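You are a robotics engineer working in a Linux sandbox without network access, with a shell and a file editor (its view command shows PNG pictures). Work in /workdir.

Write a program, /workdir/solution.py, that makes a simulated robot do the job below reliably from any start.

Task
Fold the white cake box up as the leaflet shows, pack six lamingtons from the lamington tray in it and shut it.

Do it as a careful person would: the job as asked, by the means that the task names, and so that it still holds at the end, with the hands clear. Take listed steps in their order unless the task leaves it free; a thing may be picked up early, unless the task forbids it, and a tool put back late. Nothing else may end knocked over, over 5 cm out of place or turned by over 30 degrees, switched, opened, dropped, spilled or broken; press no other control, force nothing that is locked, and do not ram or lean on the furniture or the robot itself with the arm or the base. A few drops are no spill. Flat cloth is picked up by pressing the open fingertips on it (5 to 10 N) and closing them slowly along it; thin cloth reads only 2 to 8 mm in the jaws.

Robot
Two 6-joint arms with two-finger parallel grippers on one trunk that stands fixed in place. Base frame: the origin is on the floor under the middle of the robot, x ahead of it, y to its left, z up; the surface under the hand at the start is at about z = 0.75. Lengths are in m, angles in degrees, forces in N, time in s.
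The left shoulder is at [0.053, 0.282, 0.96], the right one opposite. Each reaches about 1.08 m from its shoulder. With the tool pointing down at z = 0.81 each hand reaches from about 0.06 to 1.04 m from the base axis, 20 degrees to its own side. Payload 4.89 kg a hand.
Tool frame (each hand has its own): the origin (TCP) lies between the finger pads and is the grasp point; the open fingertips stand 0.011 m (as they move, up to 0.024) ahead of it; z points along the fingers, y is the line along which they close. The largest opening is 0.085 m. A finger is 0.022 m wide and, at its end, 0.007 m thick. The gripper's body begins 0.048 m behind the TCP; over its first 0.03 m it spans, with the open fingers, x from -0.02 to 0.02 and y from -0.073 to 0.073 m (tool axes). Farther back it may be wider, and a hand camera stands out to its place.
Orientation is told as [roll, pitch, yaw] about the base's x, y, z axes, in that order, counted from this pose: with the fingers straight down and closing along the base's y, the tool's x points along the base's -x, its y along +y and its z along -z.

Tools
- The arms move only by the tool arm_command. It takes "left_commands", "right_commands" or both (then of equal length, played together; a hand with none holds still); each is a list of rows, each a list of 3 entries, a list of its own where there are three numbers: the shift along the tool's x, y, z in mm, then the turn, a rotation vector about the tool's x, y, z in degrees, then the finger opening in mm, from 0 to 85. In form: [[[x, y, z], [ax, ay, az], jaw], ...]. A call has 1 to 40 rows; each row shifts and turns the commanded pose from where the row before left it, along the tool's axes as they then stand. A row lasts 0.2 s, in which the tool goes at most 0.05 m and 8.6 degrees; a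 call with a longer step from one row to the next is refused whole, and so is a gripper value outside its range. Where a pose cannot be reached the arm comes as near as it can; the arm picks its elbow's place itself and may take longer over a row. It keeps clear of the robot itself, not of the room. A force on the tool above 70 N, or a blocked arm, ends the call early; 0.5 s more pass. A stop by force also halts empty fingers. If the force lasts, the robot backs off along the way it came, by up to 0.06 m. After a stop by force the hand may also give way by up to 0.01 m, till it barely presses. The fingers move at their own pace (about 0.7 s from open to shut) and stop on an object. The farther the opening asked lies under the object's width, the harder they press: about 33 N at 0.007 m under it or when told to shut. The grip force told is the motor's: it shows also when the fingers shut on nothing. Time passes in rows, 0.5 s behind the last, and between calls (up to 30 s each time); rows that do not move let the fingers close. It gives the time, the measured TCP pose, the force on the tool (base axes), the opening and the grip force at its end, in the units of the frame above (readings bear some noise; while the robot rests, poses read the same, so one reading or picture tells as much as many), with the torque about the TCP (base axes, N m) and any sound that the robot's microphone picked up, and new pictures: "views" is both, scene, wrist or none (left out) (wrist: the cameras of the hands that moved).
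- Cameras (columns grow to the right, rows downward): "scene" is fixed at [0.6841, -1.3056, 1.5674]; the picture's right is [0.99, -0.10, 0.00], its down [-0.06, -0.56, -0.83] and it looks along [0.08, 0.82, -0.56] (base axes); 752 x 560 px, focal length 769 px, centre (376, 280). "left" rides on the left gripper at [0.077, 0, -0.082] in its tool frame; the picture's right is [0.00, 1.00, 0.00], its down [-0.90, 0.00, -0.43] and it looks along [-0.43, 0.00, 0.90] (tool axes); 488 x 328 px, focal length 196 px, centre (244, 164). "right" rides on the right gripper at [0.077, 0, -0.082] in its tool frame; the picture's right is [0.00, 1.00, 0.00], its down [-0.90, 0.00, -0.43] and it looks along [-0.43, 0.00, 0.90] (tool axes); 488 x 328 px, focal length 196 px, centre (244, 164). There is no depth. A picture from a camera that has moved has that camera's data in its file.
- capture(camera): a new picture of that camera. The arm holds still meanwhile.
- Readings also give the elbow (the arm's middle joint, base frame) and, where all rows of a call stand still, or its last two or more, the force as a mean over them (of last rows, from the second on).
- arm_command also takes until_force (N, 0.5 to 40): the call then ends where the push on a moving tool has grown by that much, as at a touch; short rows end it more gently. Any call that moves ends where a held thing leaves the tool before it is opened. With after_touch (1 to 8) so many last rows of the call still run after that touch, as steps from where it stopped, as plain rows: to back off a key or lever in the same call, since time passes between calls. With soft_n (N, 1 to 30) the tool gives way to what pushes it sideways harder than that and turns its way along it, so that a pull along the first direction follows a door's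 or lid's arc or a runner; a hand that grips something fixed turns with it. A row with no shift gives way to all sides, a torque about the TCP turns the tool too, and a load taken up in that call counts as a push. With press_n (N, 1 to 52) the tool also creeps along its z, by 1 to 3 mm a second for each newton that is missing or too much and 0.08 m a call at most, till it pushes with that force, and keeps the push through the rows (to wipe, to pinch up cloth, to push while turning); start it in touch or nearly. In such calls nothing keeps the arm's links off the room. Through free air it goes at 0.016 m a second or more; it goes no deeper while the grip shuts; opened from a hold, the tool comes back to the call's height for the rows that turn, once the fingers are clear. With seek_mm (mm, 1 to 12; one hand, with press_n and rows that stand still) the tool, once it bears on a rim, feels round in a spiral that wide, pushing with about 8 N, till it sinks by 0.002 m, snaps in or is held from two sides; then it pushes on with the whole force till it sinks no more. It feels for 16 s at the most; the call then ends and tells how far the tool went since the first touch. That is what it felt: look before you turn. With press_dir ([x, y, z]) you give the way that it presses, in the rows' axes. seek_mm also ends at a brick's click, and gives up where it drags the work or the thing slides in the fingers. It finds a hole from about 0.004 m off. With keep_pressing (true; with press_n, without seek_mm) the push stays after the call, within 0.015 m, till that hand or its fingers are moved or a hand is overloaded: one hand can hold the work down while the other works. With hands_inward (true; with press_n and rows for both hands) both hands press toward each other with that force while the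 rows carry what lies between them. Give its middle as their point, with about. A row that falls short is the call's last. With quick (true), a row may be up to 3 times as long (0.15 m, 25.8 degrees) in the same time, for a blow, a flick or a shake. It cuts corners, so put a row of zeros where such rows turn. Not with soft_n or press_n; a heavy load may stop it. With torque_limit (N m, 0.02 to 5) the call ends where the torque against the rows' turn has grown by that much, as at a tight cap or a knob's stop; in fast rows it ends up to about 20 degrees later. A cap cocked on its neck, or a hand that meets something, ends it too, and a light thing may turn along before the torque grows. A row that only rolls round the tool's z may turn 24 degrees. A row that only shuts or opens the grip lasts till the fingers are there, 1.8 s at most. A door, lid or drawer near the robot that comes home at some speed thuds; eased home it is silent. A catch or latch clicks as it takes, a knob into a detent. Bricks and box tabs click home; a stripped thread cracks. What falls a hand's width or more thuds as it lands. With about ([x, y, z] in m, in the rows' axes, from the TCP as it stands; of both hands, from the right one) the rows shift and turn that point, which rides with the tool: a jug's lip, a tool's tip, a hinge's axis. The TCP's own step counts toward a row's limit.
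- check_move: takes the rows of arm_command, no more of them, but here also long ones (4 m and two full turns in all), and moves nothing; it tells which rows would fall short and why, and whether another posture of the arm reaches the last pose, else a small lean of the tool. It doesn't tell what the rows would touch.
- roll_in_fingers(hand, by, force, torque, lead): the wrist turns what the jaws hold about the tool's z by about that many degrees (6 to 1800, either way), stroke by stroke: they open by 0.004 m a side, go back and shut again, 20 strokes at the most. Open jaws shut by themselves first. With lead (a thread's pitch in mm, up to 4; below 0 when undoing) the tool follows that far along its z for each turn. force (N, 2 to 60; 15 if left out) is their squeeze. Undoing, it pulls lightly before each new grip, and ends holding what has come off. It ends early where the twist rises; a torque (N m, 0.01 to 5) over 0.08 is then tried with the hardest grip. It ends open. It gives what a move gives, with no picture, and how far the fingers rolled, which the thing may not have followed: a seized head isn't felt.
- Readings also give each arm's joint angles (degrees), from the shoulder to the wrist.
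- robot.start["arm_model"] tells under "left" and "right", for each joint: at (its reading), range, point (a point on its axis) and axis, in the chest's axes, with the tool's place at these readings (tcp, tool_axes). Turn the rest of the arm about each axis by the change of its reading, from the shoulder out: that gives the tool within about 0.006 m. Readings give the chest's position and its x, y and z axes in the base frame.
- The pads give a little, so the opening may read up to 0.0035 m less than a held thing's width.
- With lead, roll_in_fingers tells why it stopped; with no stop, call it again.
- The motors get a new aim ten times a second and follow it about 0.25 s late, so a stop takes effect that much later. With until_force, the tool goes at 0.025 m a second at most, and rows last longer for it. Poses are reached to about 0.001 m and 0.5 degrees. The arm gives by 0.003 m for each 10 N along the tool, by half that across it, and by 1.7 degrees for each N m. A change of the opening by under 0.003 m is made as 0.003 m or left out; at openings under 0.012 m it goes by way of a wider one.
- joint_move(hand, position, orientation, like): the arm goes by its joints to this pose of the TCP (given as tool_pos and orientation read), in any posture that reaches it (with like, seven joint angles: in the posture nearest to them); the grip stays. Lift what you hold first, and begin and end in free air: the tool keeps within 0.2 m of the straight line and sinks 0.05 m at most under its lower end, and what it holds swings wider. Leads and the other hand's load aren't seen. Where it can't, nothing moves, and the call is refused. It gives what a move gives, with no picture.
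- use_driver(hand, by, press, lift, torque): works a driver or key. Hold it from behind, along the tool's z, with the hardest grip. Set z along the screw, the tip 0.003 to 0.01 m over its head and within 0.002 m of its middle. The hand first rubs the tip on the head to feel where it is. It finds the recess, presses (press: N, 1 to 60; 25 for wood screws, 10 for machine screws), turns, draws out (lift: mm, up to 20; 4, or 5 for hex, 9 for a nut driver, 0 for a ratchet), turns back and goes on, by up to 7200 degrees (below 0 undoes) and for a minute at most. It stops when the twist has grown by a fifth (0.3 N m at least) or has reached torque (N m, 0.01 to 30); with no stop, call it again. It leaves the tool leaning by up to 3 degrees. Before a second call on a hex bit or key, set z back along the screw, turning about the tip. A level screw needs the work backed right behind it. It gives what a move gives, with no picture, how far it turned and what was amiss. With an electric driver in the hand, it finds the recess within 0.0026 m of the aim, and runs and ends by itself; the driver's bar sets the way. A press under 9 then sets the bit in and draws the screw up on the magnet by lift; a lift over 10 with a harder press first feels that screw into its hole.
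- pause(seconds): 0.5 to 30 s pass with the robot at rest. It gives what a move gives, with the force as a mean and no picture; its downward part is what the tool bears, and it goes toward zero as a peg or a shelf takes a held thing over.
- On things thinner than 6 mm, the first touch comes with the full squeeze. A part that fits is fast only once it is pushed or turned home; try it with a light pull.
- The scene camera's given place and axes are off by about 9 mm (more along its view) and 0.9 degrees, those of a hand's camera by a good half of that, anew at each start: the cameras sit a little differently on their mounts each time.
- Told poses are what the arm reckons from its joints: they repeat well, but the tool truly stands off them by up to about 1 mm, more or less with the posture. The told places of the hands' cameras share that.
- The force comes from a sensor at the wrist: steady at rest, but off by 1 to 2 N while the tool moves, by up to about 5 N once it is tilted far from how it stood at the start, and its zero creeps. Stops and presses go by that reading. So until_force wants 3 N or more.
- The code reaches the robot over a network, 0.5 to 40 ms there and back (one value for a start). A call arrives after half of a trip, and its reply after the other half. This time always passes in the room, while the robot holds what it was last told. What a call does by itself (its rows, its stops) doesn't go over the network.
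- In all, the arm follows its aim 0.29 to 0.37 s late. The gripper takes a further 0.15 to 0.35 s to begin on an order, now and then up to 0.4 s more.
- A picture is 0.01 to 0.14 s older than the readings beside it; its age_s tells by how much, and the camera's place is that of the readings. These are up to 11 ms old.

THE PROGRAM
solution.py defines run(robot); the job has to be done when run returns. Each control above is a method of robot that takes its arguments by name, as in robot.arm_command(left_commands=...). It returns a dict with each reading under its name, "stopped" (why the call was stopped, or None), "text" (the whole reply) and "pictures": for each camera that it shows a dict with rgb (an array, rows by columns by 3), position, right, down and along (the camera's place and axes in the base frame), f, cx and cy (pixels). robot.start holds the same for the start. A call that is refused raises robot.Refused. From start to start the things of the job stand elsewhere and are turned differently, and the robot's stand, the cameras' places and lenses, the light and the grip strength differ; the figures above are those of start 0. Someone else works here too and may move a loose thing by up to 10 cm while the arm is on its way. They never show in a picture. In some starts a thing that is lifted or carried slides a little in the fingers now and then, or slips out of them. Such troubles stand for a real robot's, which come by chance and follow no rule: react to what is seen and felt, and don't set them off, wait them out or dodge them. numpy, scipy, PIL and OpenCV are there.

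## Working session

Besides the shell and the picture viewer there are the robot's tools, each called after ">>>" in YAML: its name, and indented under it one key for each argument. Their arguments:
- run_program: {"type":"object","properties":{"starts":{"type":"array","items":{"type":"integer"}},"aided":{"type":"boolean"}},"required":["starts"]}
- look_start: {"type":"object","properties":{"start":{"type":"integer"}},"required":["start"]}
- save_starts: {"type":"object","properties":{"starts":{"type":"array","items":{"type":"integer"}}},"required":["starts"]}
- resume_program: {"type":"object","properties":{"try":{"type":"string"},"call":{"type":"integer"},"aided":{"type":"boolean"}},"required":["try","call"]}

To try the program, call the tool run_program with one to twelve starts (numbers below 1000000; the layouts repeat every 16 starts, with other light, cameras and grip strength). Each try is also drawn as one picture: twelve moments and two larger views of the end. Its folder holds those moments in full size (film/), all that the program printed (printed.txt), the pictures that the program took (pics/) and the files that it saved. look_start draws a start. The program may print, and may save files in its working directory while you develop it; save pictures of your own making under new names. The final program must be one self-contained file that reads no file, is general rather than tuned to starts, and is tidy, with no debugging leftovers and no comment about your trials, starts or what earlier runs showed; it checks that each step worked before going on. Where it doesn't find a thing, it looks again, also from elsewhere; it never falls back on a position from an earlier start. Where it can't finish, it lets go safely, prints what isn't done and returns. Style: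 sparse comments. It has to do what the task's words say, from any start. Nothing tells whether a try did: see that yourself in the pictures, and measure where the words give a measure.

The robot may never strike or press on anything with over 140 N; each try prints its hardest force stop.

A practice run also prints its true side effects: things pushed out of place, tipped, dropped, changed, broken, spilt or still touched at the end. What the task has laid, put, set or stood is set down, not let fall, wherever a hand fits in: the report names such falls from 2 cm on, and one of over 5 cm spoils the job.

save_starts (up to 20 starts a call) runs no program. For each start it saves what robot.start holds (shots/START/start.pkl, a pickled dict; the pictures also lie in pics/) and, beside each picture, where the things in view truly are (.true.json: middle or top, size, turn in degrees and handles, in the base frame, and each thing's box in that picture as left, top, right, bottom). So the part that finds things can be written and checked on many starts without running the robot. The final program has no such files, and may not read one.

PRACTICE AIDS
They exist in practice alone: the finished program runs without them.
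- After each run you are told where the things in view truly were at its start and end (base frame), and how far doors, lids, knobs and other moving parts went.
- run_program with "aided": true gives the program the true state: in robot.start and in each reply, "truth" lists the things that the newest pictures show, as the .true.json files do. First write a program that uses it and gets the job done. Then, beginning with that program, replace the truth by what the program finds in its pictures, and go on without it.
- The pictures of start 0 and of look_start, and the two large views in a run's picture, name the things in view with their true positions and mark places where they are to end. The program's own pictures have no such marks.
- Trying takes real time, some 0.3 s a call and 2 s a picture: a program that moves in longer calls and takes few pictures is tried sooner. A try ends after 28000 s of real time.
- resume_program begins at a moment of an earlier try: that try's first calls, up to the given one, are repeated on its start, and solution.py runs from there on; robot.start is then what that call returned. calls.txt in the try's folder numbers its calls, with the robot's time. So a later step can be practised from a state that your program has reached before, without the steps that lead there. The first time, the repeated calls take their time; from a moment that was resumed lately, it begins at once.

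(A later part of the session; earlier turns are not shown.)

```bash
        """Slide the tray along the table by its rim."""
        a, tray = self.arms, self.tray
        side = min(range(4), key=lambda k: heading(tray.yaw + 90 * k) @ [1, 0.6, 0])
        R = attitude(wrap(90 * side + tray.yaw - 90, 180) + 180 - tray.yaw)
        rim = heading(90 * side) * [93, 133, 0]
        self.travel('left', tray.pose(rim + Z * 42, R, 30))
        check(a.move('left', [tray.pose(rim + Z * 6, R, 30)], step=4.0, until_force=4), 'something is in the way of the rim')
        a.move('left', [a.shifted('left', 0, 0)] * 2)
        check(1.2 < a.opening('left') < 6, 'the rim was missed')
        a.move('left', [a.shifted('left', Y * shift)], step=10.0)
        self.let_go('left', 24)
        self.tray_shift += shift
        self.sight.tray['y'] += shift
        self.look_at_tray()
        self.tray_shift += np.clip(self.tray.origin[1] - tray.origin[1] - shift, min(0, -shift), max(0, -shift))

    def make_room(self):
        self.look_at_tray()
        missing = lambda: FOLD_AT.origin[1] + 225 - self.tray_edge()
        if missing() > 10:
            self.slide_tray(missing())
        check(missing() < 15, 'the tray is in the way')

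    def drag_box(self):
        """Slide the open box under two fingertips; it turns with them only over a long way."""
        a, box = self.arms, self.box
        turn = np.clip(wrap(self.place.yaw - box.yaw), -60, 60)
        via = (box.origin + self.place.origin) / 2
        leg = lambda: np.linalg.norm(via - box.origin), lambda: np.linalg.norm(via - self.place.origin)
        while leg[0]() + leg[1]() < 5.5 * abs(turn):
            via = via - Y * 5
        R = attitude(wrap(box.yaw + turn / 2 - 90, 180) + 180 - box.yaw - turn / 2)
        self.travel('right', box.pose([0, 0, 12], R, 85))
        check(a.touch('right', -Z * 20), 'nothing is under the fingers')
        a.bear_down('right', 8)
        z = a.aim['right'][0][2] - box.pose([0, 0, 0], R, 85)[0][2]
        stops = Frame(*via, box.yaw + turn * leg[0]() / (leg[0]() + leg[1]() + 1e-6)), Frame(*self.place.origin, box.yaw + turn)
        a.bear_down('right', 8, [stop.pose([0, 0, z], R, 85) for stop in stops], step=10.0, turn=3.0)
        a.rise('right', 40)
        self.expect(stand(stops[1]))

    def shift_box(self):
        """Slide the box by its finished front wall."""
        a = self.arms
        grip = lambda place, z, jaw: place.pose([70.7, 0, z], attitude(90), jaw)
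        self.travel('right', grip(self.box, 68, 30), 150)
        check(a.move('right', [grip(self.box, 25, 30)], step=5.0, until_force=5), 'something is in the way of the front wall')
        a.move('right', [grip(self.box, 25, 0)] * 2)
        check(5 < a.opening('right') < 13, 'the front wall was missed')
        a.move('right', [grip(self.place, 25.5, 0)], step=12.0, turn=4.0)
        self.let_go('right')
        self.expect(stand(self.place))

    def bring_box(self):
        for _ in range(6):
            self.look('right', -70, 230)
            if near(self.box, self.place):
                return
            self.shift_box() if self.locked else self.drag_box()
        raise Failed('the box will not come to its place')

    def square_up(self):
        self.bring_box()
        spots = {'right': ((-60, 20, 230, 90), (-140, 0, 300, 180), (-60, 30, 250, 0), (-80, 20, 170, 90)),
                 'left': ((60, 20, 230, 90), (80, 40, 250, 0), (20, 60, 220, 150), (100, 60, 170, 45))}
        for hand in spots:
            if hand not in self.sight.mounts:
                self.sight.calibrate(hand, [self.view(hand, self.box, spot[:3], spot[3]) for spot in spots[hand]])
                self.clear_hands()

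    def hold(self, hand, u, R, force, look_from, z=3.0, **what):
        """Press the box to the table with one hand while the other watches."""
        a = self.arms
        self.look(OTHER[hand], look_from, **what)
        if not near(self.box, self.place, 20, 6):
            self.clear_hands()
            self.bring_box()
            self.clear_hands()
            self.look(OTHER[hand], look_from)
        self.travel(hand, self.box.pose([u, 0, z + 10], R))
        check(a.touch(hand, -Z * 18), 'the box is not under the finger')
        self.look(OTHER[hand], look_from)
        check(np.linalg.norm(self.box.into(a.tip(hand)) - [u, 0, z]) < 9, 'the box has moved')
        a.bear_down(hand, force)

    def feel_table(self, hand, tool):
        """Set the fingers down beside a flat flap; gives the level at which they meet its edge."""
        a = self.arms
        for gap in (6, 12):
            self.travel(hand, tool.pose(tool.crease.point(0, tool.crease.width + gap) + Z * 7, -1, 0, 6), 110 if gap == 6 else 10)
            zero = a.force(hand)
            touched = a.touch(hand, -Z * 12)
            level = self.box.into(a.tip(hand))[2]
            if not touched or level < -2:
                a.move(hand, [a.shifted(hand, Z * (self.floor + 0.6 - level))])
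                return self.floor + 0.6, zero
            if level < 1.6:
                self.floor = level
                return level - 0.3, zero
        raise Failed('no room beside the flap')

    def prise(self, hand, tool, angle, push=13.0):
        """Lift a flat flap: one finger raises its edge by friction, then the other takes it from lower down."""
        a, crease = self.arms, tool.crease
        w, out = crease.width, self.box.R @ crease.out
        level, zero = self.feel_table(hand, tool)
        give = push / 3
        for _ in range(4):
            a.move(hand, [tool.pose(crease.point(0, w - give) + Z * level, -1, 0, 6)], step=4.0)
            missing = push - (a.force(hand) - zero) @ out
            if abs(missing) < 0.2 * push or give > 11:
                break
            give += missing / 3
        sprung = (a.measured(hand)[0] - a.aim[hand][0]) @ out
        crease.at = crease.at + crease.out * (sprung - give) * (missing < 0.6 * push) + Z * level
        rise, lean = 7.0, np.degrees(np.arcsin(6.5 / (2 * tool.REACH)))
        first = np.degrees(rise / w)
        way = [tool.pose(crease.point(first * k, w - sprung), -1, lean * k, 6) for k in (1 / 3, 2 / 3, 1)]
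        way += [tool.pose(crease.point(first, w - sprung), -1, lean, 0)]
        for t in np.r_[first, sweep(first, angle, 270 / w)]:
            give = sprung * np.interp(t, [20, 50], [1, 0.15])
            lap = np.interp(t, [60, 90], [6.5, 10])
            way.append(tool.pose(crease.push_point(t, lap) - crease.out * give * (t < 90), 1, lean, -4))
        a.move(hand, way)
        return lean

    def fold(self, key, crease, camera, toward, angle, dwell):
        """Overfold a flap and hold it there, since it springs back by two fifths."""
        a, tool = self.arms, Pusher(self.box, crease, camera, toward)
        lean = self.prise('right', tool, angle)
        a.wait(dwell)
        back = [crease.push_point(t) for t in sweep(angle, 0.55 * angle - 14, 15)]
        a.move('right', [tool.pose(p, 1, lean, -4) for p in back + [back[-1] + crease.out * 12 + Z * 5]])
        self.expect({key: 0.57 * angle + 1})

    def confirm(self, hand, u, folds, least, what):
        self.look(hand, u, folds=folds)
        check(min(map(self.angle, folds)) > least, what + ' did not stay folded')

    def fold_sides(self):
        self.hold('left', 35, attitude(90, 30, 10), 35, -120, folds=SIDES)
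        for key, side in zip(SIDES, (-1, 1)):
            if self.angle(key) <= 62:
                self.fold(key, Crease(-15, side * 96.5, side * 90, 55), 90, 180, 136, 7)
                self.sight.springy.add(key)
        self.confirm('right', -120, SIDES, 62, 'a side')

    def ear_pose(self, end, side, angle, gap=0.0, radius=40.0, height=30.0):
        """Upright shut fingers against the outer face of an ear."""
        c, s = np.cos(np.radians([SIDE_REST, angle])), np.sin(np.radians([SIDE_REST, angle]))
        up, inward = np.array([0, side * c[0], s[0]]), np.array([0, -side * s[0], c[0]])
        along, normal = end * c[1] * X + s[1] * inward, end * s[1] * X - c[1] * inward
        p = np.array([end * 71, side * 96.5, HALF]) + up * height + along * radius
        R = attitude(90)
        clear = HALF + gap + np.abs(normal @ R[:, :2]) @ [TIP_X, TIP_Y] + max(0.0, -normal[2]) * (54 - height)
        return self.box.pose(p + normal * [1, 1, 0] * clear, R)

    def fold_ears(self, end, angle, dwell, hold_at, force, look_from):
        a, ears = self.arms, [('ear', side, end) for side in (-1, 1)]
        self.hold('left', hold_at, attitude(90, 30, 10), force, look_from, folds=ears)
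        for key, side in zip(ears, (-1, 1)):
            if self.angle(key) <= 62:
                self.travel('right', self.ear_pose(end, side, 0, 9), 85)
                a.move('right', [self.ear_pose(end, side, t) for t in sweep(-15, angle, 15)])
                a.wait(dwell)
                a.move('right', [self.ear_pose(end, side, t) for t in sweep(angle, 0.55 * angle - 12, 20)])
                self.expect({key: angle - 68.0, ('side', side): 72.0})
        self.confirm('right', look_from, ears, 62, 'an ear')

    def fold_back_ears(self):
        self.fold_ears(-1, 155, 3, 35, 35, -120)

    def fold_front_ears(self):
        self.fold_ears(1, 150, 1, 160, 15, -10)

    def raise_front(self):
        a = self.arms
        self.hold('right', -45, attitude(90, 35, 180), 35, 130, folds=['front'])
        if self.angle('front') <= 25:
            tool = Pusher(self.box, Crease(74, 0, 0, 113), 0, 90)
            lean = self.prise('left', tool, 90)
            way = [tool.pose(tool.crease.push_point(t), 1, lean, -4) for t in sweep(90, 32, 12)]
            a.move('left', way + [(way[-1][0] + self.box.R @ [20, 0, 30],) + way[-1][1:]])
            self.expect({'front': 38.0})
            self.sight.springy.add('front')
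        self.confirm('left', 130, ['front'], 25, 'the front wall')

    def pinch_side(self, side, u=-10.0):
        """Stand a side upright between the right hand's pads, which then hold the box."""
        a, R = self.arms, attitude(180, 20, 180)
        pose = lambda inner, jaw, z: self.box.pose([u, side * (inner + jaw / 2), z], R, jaw)
        back = lambda p: (p[0] - self.box.R @ X * 110,) + p[1:]
        via = [back(a.aim['right']), back(pose(86, 44, 85))] if side > 0 else self.over('right', pose(86, 44, 75), 75)
        a.move('right', via + [pose(86, 44, 75)])
        a.resync('right')
        check(a.move('right', [pose(86, 44, 9)], step=5.0, until_force=8), 'something is in the way of the side')
        a.move('right', [pose(91, 38, 9), pose(93, 30, 9), pose(94, 22, 9), pose(94, 14, 9), pose(96.5, 0, 9), pose(96.5, 0, 9)])
        check(1.2 < a.opening('right') < 6, 'the side was missed')
        self.expect({('side', side): 90.0})

    def straddle(self, roll, radius, jaw=None):
        """One finger on the inner wall's outer face, the other behind the front wall."""
        p = front_point(89, roll, radius)
        jaw = 76.5 - p[0] if jaw is None else jaw
        return self.box.pose(p + X * jaw / 2, attitude(90), jaw)

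    def hook_front(self):
        """Stand the front wall up and bend the inner wall over the box."""
        a, wall, roll = self.arms, self.angle('front'), self.angle('ridge') + self.angle('inner')
        shut = lambda p: self.box.pose(p + X * TIP_Y, attitude(90))
        outermost = lambda t: shut(front_point(t, roll, 51.4 * (t + roll <= 90)) - Z * 10)
        start = outermost(wall - 10)
        a.move('left', [(start[0] + self.box.R @ [15, 0, 110],) + start[1:], (start[0] + self.box.R @ [15, 0, 30],) + start[1:], start])
        a.move('left', [outermost(t) for t in sweep(wall - 10, 90, 8)])
        if roll > 15:
            a.move('left', [a.shifted('left', Z * 55)], step=10.0)
        bends = (90, 15), (90, 30), (90, 45), (89, 60), (88, 72), (87, 84)
        a.move('left', [shut(front_point(t, bend, 44)) for t, bend in bends], step=4.0)

    def squeeze_front(self):
        a = self.arms
        grip = lambda jaw, z: self.box.pose([76 - max(jaw, 9.6) / 2, 0, z], attitude(90), jaw)
        for jaw in (0, 8, 16, 24, 32, 40, 48):
            a.move('left', [self.straddle(88, 44 - jaw / 16, jaw)], step=4.0)
        a.move('left', [self.straddle(roll, r) for roll, r in ((100, 42), (115, 43), (130, 44), (145, 45), (158, 45))], step=4.0)
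        for jaw, z in ((20, 14), (16, 16), (12, 18), (0, 19), (0, 17)):
            a.move('left', [grip(jaw, z)], step=4.0)
        for _ in range(4):
            if a.opening('left') < 11:
                break
            a.move('left', [self.box.pose([68, 0, 17], attitude(90), 26)])
            a.move('left', [self.box.pose([68, 0, 10], attitude(90), 26)], step=4.0)
            for jaw, z in ((16, 10), (12, 11), (0, 12)):
                a.move('left', [grip(jaw, z)], step=4.0)
        check(5 < a.opening('left') < 12, 'the inner wall did not come down')

    def roll_front(self):
        a, sight = self.arms, self.sight
        bent = [dict(front=wall, ridge=roll / 2, inner=roll / 2) for wall, roll in ((38, 0), (45, 40), (50, 80))]
        self.look('left', 150, guesses=bent + [LOCKED])
        if self.angle('inner') < 75:
            self.look('right', -100) if not near(self.box, self.place, 20, 6) else None
            self.pinch_side(-1)
            self.look('left', 150)
            self.hook_front()
            self.let_go('right')
            self.pinch_side(1)
            self.squeeze_front()
            self.let_go('left')
            a.move('left', [self.box.pose([68, 0, 75], attitude(0))])
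            a.move('left', [self.box.pose([68, 0, 46], attitude(0))], step=3.0)
            a.rise('left', 40)
            self.let_go('right')
            self.clear_hands()
            self.expect(LOCKED)
            self.look('left', 70, guesses=bent)
        check(self.angle('inner') > 75 and self.angle('front') > 80, 'the front wall did not lock')
        self.expect(LOCKED)
        sight.springy.clear()
        self.place, self.locked = PACK_AT, True

    def fold_lid_flaps(self):
        self.hold('left', -160, attitude(90, 33, 10), 35, -300, folds=WINGS + ['flap'])
        for key, side in zip(WINGS, (-1, 1)):
            if self.angle(key) <= 75:
                self.fold(key, Crease(-213, side * 92.5, side * 90, 47), 90, 180, 163, 5)
        self.confirm('right', -300, WINGS, 75, 'a wing')
        if self.angle('flap') <= 40:
            # Left springy, the flap bears on the front wall and keeps the lid shut.
            self.fold('flap', Crease(-267, 0, 180, 46), 180, 270, 114, 1)
            self.expect({'flap': 59.0})
        self.confirm('right', -300, ['flap'], 40, 'the flap')

    def brace_front(self, force, **what):
        self.hold('left', 77, attitude(0, 20, 0), force, -150, 57, **what)

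    def raise_back(self):
        a, chain = self.arms, Crease(-74, 0, 180, 194.5)
        self.brace_front(25, folds=['back'])
        if self.angle('back') <= 12:
            edge = lambda t, r=201.5: self.box.pose(chain.point(t, r), attitude(0, np.interp(t, [5, 70], [45, 15]), 180), 20, TIP_X)
            self.travel('right', edge(5.5, 240))
            a.move('right', [edge(5.5)])
            a.move('right', [edge(t) for t in sweep(5.5, 104, 5)])
            a.wait(2)
            a.move('right', [edge(t) for t in sweep(104, 30, 8)] + [edge(30, 245)])
            a.rise('right', 50, 25)
            self.expect({'back': 25.0})
            self.sight.springy |= {'back', 'lid'}
        self.confirm('right', -150, ['back'], 12, 'the back wall')

    def slot_cake(self, slot):
        return stand(Frame(*self.box.out([*slot, 3]), self.box.yaw)) | SOLID

    def best_grasp(self, cakes, others):
        """The cake and the way round that leave the fingers most room, and how wide they may open."""
        walls = np.array([self.box.out([u, v, 0]) for u in np.linspace(-69, 66, 15) for v in np.linspace(-95, 95, 20) if u in (-69, 66) or abs(v) == 95])
        square = np.array([[x, y, 0] for x in (-20, -10, 0, 10, 20) for y in (-20, -10, 0, 10, 20)])
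        options = []
        for cake in cakes:
            things = np.vstack([walls] + [frame(c).out(square) for c in cakes + others if c is not cake])
            for turn in (0, 90):
                grasp = Frame(*frame(cake).origin, wrap(cake['yaw'] + turn - 150, 180) + 150)
                x, y, _ = np.abs(grasp.into(things)).T
                room = min(y[x < 16].min(initial=99.0), 42.0)
                options.append((room - 0.01 * grasp.origin[1] - 0.01 * abs(grasp.yaw - 120), grasp, np.clip(2 * room - 20, 46, 60)))
        return max(options, key=lambda option: option[0])[1:]

    def foot_level(self, point):
        on_tray = (np.abs(self.tray.into(point))[:2] < [95, 135]).all()
        return TABLE + (4 if on_tray else 3 * (np.abs(self.box.into(point))[:2] < [74, 96]).all())

    def pick(self, grasp, jaw):
        """Take a cake softly; gives where it stood, or nothing if it is gone."""
        a = self.arms
        for _ in range(3):
            grasp = Frame(*grasp.origin[:2], self.foot_level(grasp.origin), grasp.yaw)
            self.travel('left', grasp.pose([0, 0, 66], attitude(0), jaw), 85)
            view = self.sight.view('left')
            cake, score = search(CAKE, stand(grasp) | SOLID, [view], 15, np.arange(-45, 45, 3.0), 'crumb', 1.5, 30)
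            if score < 0.2 or cover(view, cake) < 0.6:
                return None
            grasp, moved = frame(cake), np.linalg.norm(frame(cake).origin - grasp.origin)
            if moved < 8:
                break
        a.move('left', [grasp.pose([0, 0, 50], attitude(0), jaw)])
        if a.move('left', [grasp.pose([0, 0, 14], attitude(0), jaw)], step=5.0, until_force=4):
            for opening in (44, 34, 30, 26):
                a.move('left', [a.shifted('left', 0, opening)] * 2)
                if a.grip('left') > 2.2:
                    return grasp
        a.move('left', [a.shifted('left', 0, jaw)])
        a.rise('left', 60, 20)
        return None

    def set_down(self, spot):
        """Lower the held cake onto a spot and leave it there, unless something is in its way."""
        a, jaw = self.arms, self.arms.aim['left'][2]
        a.move('left', [spot.pose([0, 0, 14], attitude(0), jaw)], step=5.0, until_force=3.5, carrying=True)
        if a.tip('left')[2] > spot.origin[2] + 28:
            a.move('left', [a.shifted('left', Z * 30)], step=15.0, carrying=True)
            return False
        a.move('left', [a.shifted('left', 0, jaw + 12)] * 2)
        a.rise('left', 70, 20)
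        return True

    def carry(self, spot):
        a = self.arms
        a.move('left', self.over('left', spot.pose([0, 0, 14], attitude(0), a.aim['left'][2]), 82), step=30.0, carrying=True)
        a.resync('left')

    def put(self, slot, origin):
        box, spot = self.sight.box, frame(self.slot_cake(slot))
        self.carry(spot)
        moved = self.sight.find_box('right', self.sight.view('right')) and not near(self.box, frame(box), 8, 3)
        if not moved:
            self.sight.box = box
        if moved or not self.set_down(spot):
            self.carry(origin)
            self.set_down(origin)
            raise Failed('the place for the lamington was not free')

    def pack(self):
        self.look('right', -260, 230)
        for _ in range(12):
            view = self.look('left', -5, 190, 0)
            if not near(self.box, self.place, 15, 6):
                self.clear_hands()
                self.bring_box()
                self.look('right', -260, 230)
                continue
            free = [slot for slot in SLOTS if cover(view, self.slot_cake(slot)) < 0.55]
            packed = [self.slot_cake(slot) for slot in SLOTS if slot not in free]
            if not free:
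                return
            inside = lambda cake: (np.abs(self.box.into(frame(cake).origin))[:2] < [74, 96]).all()
            seen = find_cakes(view, TABLE + 3, packed)
            cakes = list(filter(inside, seen))
            if not cakes:
                cakes = find_cakes(self.look_at_tray(), TABLE + 4, packed)
                cakes = [cake for cake in cakes if np.linalg.norm(frame(cake).origin - self.tray.origin) < 220] or cakes + seen
            check(cakes, 'a lamington is missing')
            origin = self.pick(*self.best_grasp(cakes, packed))
            if origin:
                self.put(free[0], origin)
        raise Failed('the lamingtons are not all in')

    def lid_pose(self, back, lid):
        """Where the right fingers hold the lid at these angles: by its end while it rises, then on its face."""
        cover, t = Crease(-74, 0, 180, 139.5), back + lid
        cover.at = Crease(-74, 0, 180, 55).point(back, 55) - Crease(0, 0, 180, 55).point(back, 0) + Z * HALF
        if t <= 90:
            return self.box.pose(cover.push_point(t, 14), attitude(180, 12, 180), 20, -TIP_X)
        R, n = attitude(180, np.interp(t, [90, 130], [12, 25]), 180), (cover.point(t, 0) - cover.at) / HALF
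        return self.box.pose(cover.point(t, np.interp(t, [90, 135], [124, 72])) + n * TIP_X * abs(n @ R[:, 0]), R, 20)

    def lower_lid(self):
        a = self.arms
        self.brace_front(15)
        back, lid = self.angle('back') - 12, max(0.0, self.angle('lid') - 5)
        start = self.lid_pose(back + 6, lid)
        self.travel('right', (start[0] - self.box.R @ X * 25,) + start[1:], 210)
        a.move('right', [self.lid_pose(t, lid) for t in sweep(back, 88, 6)])
        a.move('right', [self.lid_pose(90, t) for t in sweep(min(lid, 48), 54, 6)])
        a.rise('left', 14, 7)
        hook = lambda u, z: self.box.pose([u, 0, z], attitude(0, 10, 0), 20, -TIP_X)
        a.move('left', [a.shifted('left', self.box.R @ [45, 0, 10]), hook(115, 95)])
        a.move('right', [self.lid_pose(90, t) for t in (57, 60)])
        a.move('left', [hook(u, z) for u, z in ((88, 92), (76, 80), (66, 72), (57, 68))], step=6.0)
        went_in = a.go(left=[hook(u, 66) for u in np.linspace(57.5, 63, 8)], right=[self.lid_pose(90, t) for t in sweep(60, 80, 2.5)], until_force=14)
        a.move('left', [hook(85, 75)], step=10.0)
        a.move('left', [hook(150, 120)])
        went_in = went_in and a.move('right', [self.lid_pose(90, t) for t in sweep(80, 90.5, 2)], until_force=14)
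        if not went_in:
            a.move('right', [self.lid_pose(90, t) for t in sweep(70, 0, 8)] + [self.lid_pose(t, 0) for t in sweep(90, 45, 8)])
        a.rise('right', 50)
        self.expect(dict(back=90.0, lid=89.0, flap=90.0) if went_in else dict(back=50.0, lid=40.0))

    def is_shut(self):
        self.look('right', -10, 200, guesses=[angles | {'flap': 59.0} for angles in AJAR] + [dict(back=89.0, lid=89.0, flap=90.0)])
        return self.angle('back') + self.angle('lid') > 168

    def shut(self):
        a = self.arms
        if not self.is_shut():
            self.lower_lid()
            check(self.is_shut(), 'the lid did not stay shut')
        overlap = self.box.out([76, 0, 0])[1] + 25 - (self.tray_edge() - self.tray_shift)
        if self.tray_shift and overlap > 8:
            self.clear_hands()
            push = lambda u: self.box.pose([u, 0, 18], attitude(0, 15, 0), 85, -TIP_X)
            self.travel('left', push(86))
            a.move('left', [push(76 - overlap), push(86 - overlap)], step=10.0)
            self.expect(stand(Frame(*self.box.out([-overlap, 0, 0]), self.box.yaw)))
            self.clear_hands()
            check(self.is_shut(), 'the lid did not stay shut')
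        press = lambda z: self.box.pose([40, 0, z], attitude(180), 50)
        self.travel('right', press(75))
        level = a.move('right', [press(57.5)], step=3.0, until_force=12)
        a.rise('right', 40)
        check(level and self.is_shut(), 'the lid did not go down')

    def return_tray(self):
        if abs(self.tray_shift) > 15:
            self.look_at_tray()
            self.slide_tray(-self.tray_shift)
        check(abs(self.tray_shift) <= 15, 'the tray did not slide back')


STEPS = (('finding the things', Job.find_things), ('making room', Job.make_room), ('laying the box straight', Job.square_up),
         ('folding the sides', Job.fold_sides), ('folding the back ears', Job.fold_back_ears), ('folding the front ears', Job.fold_front_ears),
         ('raising the front wall', Job.raise_front), ('locking the front wall', Job.roll_front), ('folding the lid flaps', Job.fold_lid_flaps),
         ('raising the back wall', Job.raise_back), ('packing', Job.pack), ('shutting the lid', Job.shut), ('putting the tray back', Job.return_tray))


def attempt(job, step):
    """Run a step and clear the hands; gives the reason if it failed."""
    try:
        try:
            step(job)
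        finally:
            job.clear_hands()
    except (Failed, job.arms.robot.Refused) as why:
        return why


def run(robot):
    job = Job(robot)
    for n, (name, step) in enumerate(STEPS):
        for _ in range(6 if step is Job.pack else 4):
            why = attempt(job, step)
            if why is None:
                break
            print(f'{name}: {why}')
        else:
            print('Not done: ' + ', '.join(name for name, _ in STEPS[n:]))
            return
    print('The box is folded, packed and shut.')
EOF
cat > dev/dbg.py <<'EOF'

import pickle
np.set_printoptions(suppress=True, precision=1, linewidth=200)
_N = {'front wall': 'front', 'wall top': 'ridge', 'inner wall': 'inner', 'back wall': 'back', 'lid': 'lid', 'lid flap': 'flap'}
for _n, _s in (('left', -1), ('right', 1)):
    _N[_n + ' side'] = ('side', _s); _N[_n + ' lid wing'] = ('wing', _s); _N[_n + ' front ear'] = ('ear', _s, 1); _N[_n + ' back ear'] = ('ear', _s, -1)
D = dict(n=0, truth=[], job=None, step='')
_short = lambda k: k if isinstance(k, str) else k[0][0] + ''.join('-+'[i > 0] for i in k[1:])
def _t(): return f"{D['job'].arms.last['time_s']:.0f}s"
KNOWN = {'time_s', 'chest position', 'chest axes'} | {h + k for h in HANDS for k in ('_tool_pos', '_orientation', '_contact_force', '_torque', '_opening', '_gripper_force', '_joint angles', '_elbow', '_mean force', '_still pressing with')}
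class Spy:
    def __init__(self, robot): self._r = robot
    def __getattr__(self, k): return getattr(self._r, k)
    def arm_command(self, **k):
        r = self._r.arm_command(**k)
        if r['stopped'] and 'as much as was asked' not in r['stopped'] and 'left the tool' not in r['stopped']: print('STOP', r['stopped'][:200])
        for l in r['text'].split('\n'):
            if l.split(':')[0] not in KNOWN and not any(w in l for w in ('stops so far', 'stopped in row', 'as much as was asked', 'joints allow')): print(f"  {r['time_s']:.0f}s TXT", l[:130])
        return r
    def capture(self, camera):
        r = self._r.capture(camera=camera); a = D['job'].arms
        D['truth'] = r.get('truth', []); D['n'] += 1
        pickle.dump(dict(tag=D['step'], hand=camera, pic=r['pictures'][camera], tools={h: a.measured(h) + (a.opening(h),) for h in HANDS}, truth=D['truth'], time=a.last['time_s'],
                         box=D['job'].sight.box, tray=D['job'].sight.tray, mounts=D['job'].sight.mounts, springy=D['job'].sight.springy), open(f"look_{D['n']:03d}.pkl", 'wb'))
        return r
_init = Job.__init__
def init(self, robot):
    D['job'] = self; _init(self, Spy(robot))
Job.__init__ = init
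_fit = Sight.fit
def sfit(self, *a, **k):
    r = _fit(self, *a, **k); D.setdefault('fits', []).append(r); return r
Sight.fit = sfit
_find = Sight.find_box
def find(self, hand, view, folds=(), guesses=()):
    D['fits'] = []
    ok = _find(self, hand, view, folds, guesses); s = self.box
    share = [f[1] for f in D['fits'] if f[0] is s] or [max(f[1] for f in D['fits'])]
    o = f"{_t()} #{D['n']} {hand[0]} {'box' if ok else 'LOST'} {s['x']:.0f} {s['y']:.0f} {s['yaw'] % 360:.1f} sh{share[0]:.2f}"
    T = {_N.get(t['name'][15:]): t['now'] for t in D['truth'] if 'now' in t}
    for t in D['truth']:
        if t['name'] == 'white cake box': o += f" err{np.array([s['x'] - t['centre'][0] * 1000, s['y'] - t['centre'][1] * 1000, wrap(s['yaw'] - t['yaw'] + 90)])}"
    for k in sorted(set(folds) | self.springy | {k for g in guesses[:1] for k in g}, key=str):
        o += f" {_short(k)}={s.get(k, 0):.0f}" + (f"/{T[k]:.0f}" if k in T else '')
    print(o)
    return ok
Sight.find_box = find
_tray = Sight.find_tray
def tray(self, hand, view):
    ok = _tray(self, hand, view); s = self.tray
    if D['step'] != 'pack' or not ok: print(f"{_t()} #{D['n']} {'tray' if ok else 'TRAYLOST'} {s['x']:.0f} {s['y']:.0f} {s['yaw'] % 180:.1f} sh{D['fits'][-1][1]:.2f}", *[(t['centre'], t['yaw']) for t in D['truth'] if t['name'] == 'lamington tray'])
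    return ok
Sight.find_tray = tray
_cal = Sight.calibrate
def cal(self, hand, views):
    _cal(self, hand, views); print('mount', hand, self.mounts[hand])
Sight.calibrate = cal
_attempt = attempt
def attempt(job, step):
    D['step'] = step.__name__; print('==', D['step'])
    return _attempt(job, step)
def _after(name, show):
    f = getattr(Job, name)
    def g(self, *a, **k):
        r = f(self, *a, **k); print(' ', _t(), name, show(self, r, *a)); return r
    setattr(Job, name, g)
def _hand(self, h): a = self.arms; return f"{self.box.into(a.tip(h))} F{self.box.R.T @ a.force(h)} j{a.opening(h):.1f}"
_after('feel_table', lambda s, r, *a: f'{r[0]:.1f}')
_after('squeeze_front', lambda s, r: _hand(s, 'left'))
_after('pick', lambda s, r, g, jaw: f"#{D['n']} {g.origin} {g.yaw:.0f} j{jaw:.0f} -> " + (f"{r.origin - g.origin} {r.yaw - g.yaw:.0f} grip {s.arms.grip('left')} j{s.arms.opening('left'):.1f}" if r else 'NONE'))
_after('set_down', lambda s, r, spot: f"{r} z{s.arms.tip('left')[2] - 70 - spot.origin[2]:.1f}")
def _spheres(p, R, jaw):
    S = []
    for sg in (-1, 1):
        S += [(0, sg * (jaw / 2 + 4), 12, 11), (0, sg * (jaw / 2 + 8), -8, 12), (0, sg * (jaw * .35 + 22), -28, 16), (0, sg * (44 + jaw * .12), -55, 20)]
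    S += [(0, 0, -68, 22), (0, 0, -110, 42), (0, 0, -150, 42), (0, 0, -200, 45), (0, 0, -250, 55), (77, 0, -95, 26), (50, 0, -120, 20)]
    S = np.array(S, float)
    return p + S[:, :3] @ R.T, S[:, 3]
def _gap(A, B):
    (p, r), (q, s) = _spheres(*A), _spheres(*B)
    return (np.linalg.norm(p[:, None] - q[None], axis=2) - r[:, None] - s[None]).min()
_go = Arms.go
def go(self, step=45.0, turn=8.4, **k):
    P = {h: self.steps(h, k[h], step, turn) if k.get(h) else [self.aim[h]] for h in HANDS}
    g = min(_gap(P['left'][min(i, len(P['left']) - 1)], P['right'][min(i, len(P['right']) - 1)]) for i in range(max(map(len, P.values()))))
    if g < 12: print(f'CLOSE {g:.0f} at {_t()}')
    ok = _go(self, step, turn, **k)
    for h in HANDS:
        F = np.linalg.norm(self.force(h))
        if k.get(h) and 'press_n' not in k and (F > 16 or D['step'] == 'shut' and F > 5): print(f'  {_t()} force {h[0]}', _hand(D['job'], h))
    return ok
Arms.go = go
EOF
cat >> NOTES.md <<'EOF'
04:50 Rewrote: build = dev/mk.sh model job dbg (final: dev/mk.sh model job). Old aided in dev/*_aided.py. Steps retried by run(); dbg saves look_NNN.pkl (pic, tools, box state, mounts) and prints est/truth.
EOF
dev/mk.sh model job dbg; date
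```

```text
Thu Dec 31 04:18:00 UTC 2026
```

>>> run_program:
  starts: [5]
  aided: true

```text
start 5: the program ran to its end; ended at 839 s after 454 calls; force stops 0; side effects: lamington0 broken; lamington2 broken; lamington3 broken; lamington5 broken; picture: runs/043_start5/film.png
truly, at the start (base frame, m): white cake box middle [0.721, -0.334, 0.751], turned 176.0 degrees; lamington middle [0.72, 0.104, 0.769], turned 132.0 degrees; white cake box inside top [0.721, -0.336, 0.753], turned 176.0 degrees; lamington middle [0.78, 0.15, 0.769], turned 123.0 degrees; lamington middle [0.706, -0.003, 0.769], turned 134.0 degrees; lamington middle [0.826, 0.09, 0.769], turned 131.0 degrees; lamington middle [0.66, 0.057, 0.769], turned 125.0 degrees; lamington middle [0.766, 0.044, 0.769], turned 126.0 degrees; white cake box right side middle [0.598, -0.326, 0.751], turned to 0.0 degrees (shut 90.0, open 0.0); white cake box right front ear middle [0.604, -0.226, 0.751], turned to -0.0 degrees (shut 90.0, open 0.0); white cake box right back ear middle [0.591, -0.426, 0.751], turned to 0.0 degrees (shut 90.0, open 0.0); lamington tray middle [0.743, 0.074, 0.756], turned 128.0 degrees; white cake box front wall middle [0.728, -0.233, 0.751], turned to -0.0 degrees (shut 90.0, open 0.0); white cake box wall top middle [0.73, -0.202, 0.751], turned to -0.0 degrees (shut 90.0, open 0.0); white cake box back wall middle [0.715, -0.436, 0.751], turned to -0.0 degrees (shut 90.0, open 0.0); white cake box inner wall middle [0.732, -0.171, 0.751], turned to -0.0 degrees (shut 90.0, open 0.0)
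truly, at the end (base frame, m): white cake box middle [0.709, -0.181, 0.751], turned -180.0 degrees; lamington tray middle [0.747, 0.074, 0.756], turned 127.0 degrees; white cake box back wall middle [0.709, -0.256, 0.779], turned to 88.1 degrees (shut 90.0, open 0.0); white cake box lid middle [0.709, -0.188, 0.807], turned to 91.8 degrees (shut 90.0, open 0.0); white cake box right lid wing middle [0.619, -0.185, 0.786], turned to 94.6 degrees (shut 90.0, open 0.0); white cake box right side middle [0.612, -0.181, 0.779], turned to 89.6 degrees (shut 90.0, open 0.0); white cake box wall top middle [0.709, -0.11, 0.807], turned to 85.0 degrees (shut 90.0, open 0.0); white cake box left side middle [0.806, -0.181, 0.779], turned to 89.2 degrees (shut 90.0, open 0.0); white cake box front wall middle [0.709, -0.107, 0.779], turned to 89.5 degrees (shut 90.0, open 0.0); white cake box inner wall middle [0.709, -0.114, 0.78], turned to 94.3 degrees (shut 90.0, open 0.0); white cake box lid flap middle [0.709, -0.119, 0.784], turned to 88.0 degrees (shut 90.0, open 0.0)
truly, parts that move: white cake box right side turns from 90 (shut) to 0 (open) degrees: 0 at the start, 0 to 134.1 on the way, 89.6 at the end; white cake box right front ear turns from 90 (shut) to 0 (open) degrees: -0 at the start, -0 to 148.6 on the way, 89.6 at the end; white cake box right back ear turns from 90 (shut) to 0 (open) degrees: 0 at the start, 0 to 153.1 on the way, 89.5 at the end; white cake box front wall turns from 90 (shut) to 0 (open) degrees: -0 at the start, -1.2 to 90.5 on the way, 89.5 at the end; white cake box wall top turns from 90 (shut) to 0 (open) degrees: -0 at the start, -0 to 97 on the way, 85 at the end; white cake box back wall turns from 90 (shut) to 0 (open) degrees: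 -0 at the start, -0.3 to 90.4 on the way, 88.1 at the end; white cake box inner wall turns from 90 (shut) to 0 (open) degrees: -0 at the start, -0 to 109.7 on the way, 94.3 at the end; white cake box right lid wing turns from 90 (shut) to 0 (open) degrees: 0 at the start, 0 to 161.9 on the way, 94.6 at the end
.6 j35.3
527s #46 r box 711 -85 89.6 sh0.86 err[ 2.2  0.4 -0.4] back=20/26 lid=7
  533s set_down True z15.7
536s #47 l box 709 -86 90.3 sh0.67 err[-0.5 -1.4  0.3] back=21 lid=4
  554s pick #49 [768.5 148.7 754. ] 125 j60 -> [0. 0. 0.] -3 grip 2.8 j30.0
557s #50 r box 711 -85 89.6 sh0.85 err[ 2.4  0.3 -0.4] back=20/26 lid=8
  564s set_down True z15.8
566s #51 l box 709 -87 90.3 sh0.66 err[-0.4 -1.7  0.3] back=21 lid=4
  585s pick #53 [661.8 164.2 754. ] 125 j60 -> [0. 0. 0.] -3 grip 6.9 j27.5
588s #54 r box 710 -85 89.9 sh0.90 err[ 1.3 -0.2 -0.1] back=20/26 lid=9
  595s set_down True z15.9
597s #55 l box 708 -86 90.3 sh0.67 err[-0.6 -1.3  0.3] back=21 lid=4
  610s pick #57 [827.6 194.1 754. ] 130 j60 -> [1.5 0.  0. ] 0 grip 13.9 j29.2
packing: a lamington slipped
== pack
617s #58 r box 711 -84 89.9 sh0.88 err[ 1.6  0.5 -0.1] back=20/26 lid=8/-1
621s #59 l box 708 -87 90.2 sh0.66 err[-0.6 -2.   0.2] back=20 lid=5
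  639s pick #61 [830.2 194.9 754. ] 135 j60 -> [0. 0. 0.] -12 grip 5.4 j27.9
642s #62 r box 711 -85 89.8 sh0.90 err[ 1.6  0.2 -0.2] back=20 lid=8
  649s set_down True z15.2
651s #63 l box 708 -87 90.2 sh0.67 err[-0.6 -1.6  0.2] back=21 lid=4
  676s pick #65 [722.7 207.2 754. ] 130 j60 -> NONE
679s #66 l box 708 -87 90.3 sh0.67 err[-0.7 -1.7  0.3] back=21 lid=4
  696s pick #68 [720.6 207.2 754. ] 125 j60 -> [0. 0. 0.] 9 grip 2.7 j26.0
700s #69 r box 710 -85 89.9 sh0.88 err[ 1.5  0.3 -0.1] back=20 lid=7
  706s set_down True z15.1
708s #70 l box 708 -87 90.3 sh0.67 err[-0.7 -1.6  0.3] back=21 lid=4
  721s pick #72 [782.9 254.5 754. ] 125 j60 -> [0.  1.5 0. ] -6 grip 3.5 j35.3
725s #73 r box 710 -85 90.0 sh0.85 err[ 1.   0.1 -0. ] back=20 lid=8
  731s set_down True z15.5
734s #74 l box 708 -87 90.2 sh0.67 err[-0.5 -1.6  0.2] back=21 lid=3
== shut
740s #75 r box 710 -83 89.8 sh0.85 err[ 0.6  1.7 -0.2] back=23 flap=59 lid=5
744s #76 r box 711 -84 89.7 sh0.76 err[ 1.9  0.8 -0.3] back=22/26 lid=4/-1
750s #77 r box 711 -84 89.8 sh0.78 err[ 1.7  0.6 -0.2] back=22 lid=4
  772s force r [-4.  -0.2 75.3] F[-3.2  1.4  6.6] j19.9
781s #78 r box 712 -81 89.9 sh0.78 err[ 1.9  2.  -0.1] back=87 flap=90/90 lid=93/90
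802s #79 r box 711 -179 89.8 sh0.77 err[ 2.5  1.9 -0.2] back=86/88 flap=90/88 lid=97/91
814s #80 r box 711 -179 89.8 sh0.77 err[ 1.9  1.7 -0.2] back=86/88 flap=90/88 lid=102/92
== return_tray
820s #81 tray 747 177 126.5 sh0.74 ([0.745, 0.179, 0.756], 127.0)
836s #82 tray 749 73 126.1 sh0.74 ([0.747, 0.074, 0.756], 127.0)
The box is folded, packed and shut.
```

```bash
cd /workdir; wc -l dev/core.py dev/model.py dev/job.py dev/dbg.py solution.py; cat dev/mk.sh
```

```text
   196 dev/core.py
   355 dev/model.py
   578 dev/job.py
    92 dev/dbg.py
  1221 solution.py
  2442 total
#!/bin/sh
# usage: mk.sh part...   (parts in dev/, concatenated after core.py)
cd /workdir; { cat dev/core.py; for p in "$@"; do cat dev/$p.py; done; } > solution.py; python3 -m py_compile solution.py
```

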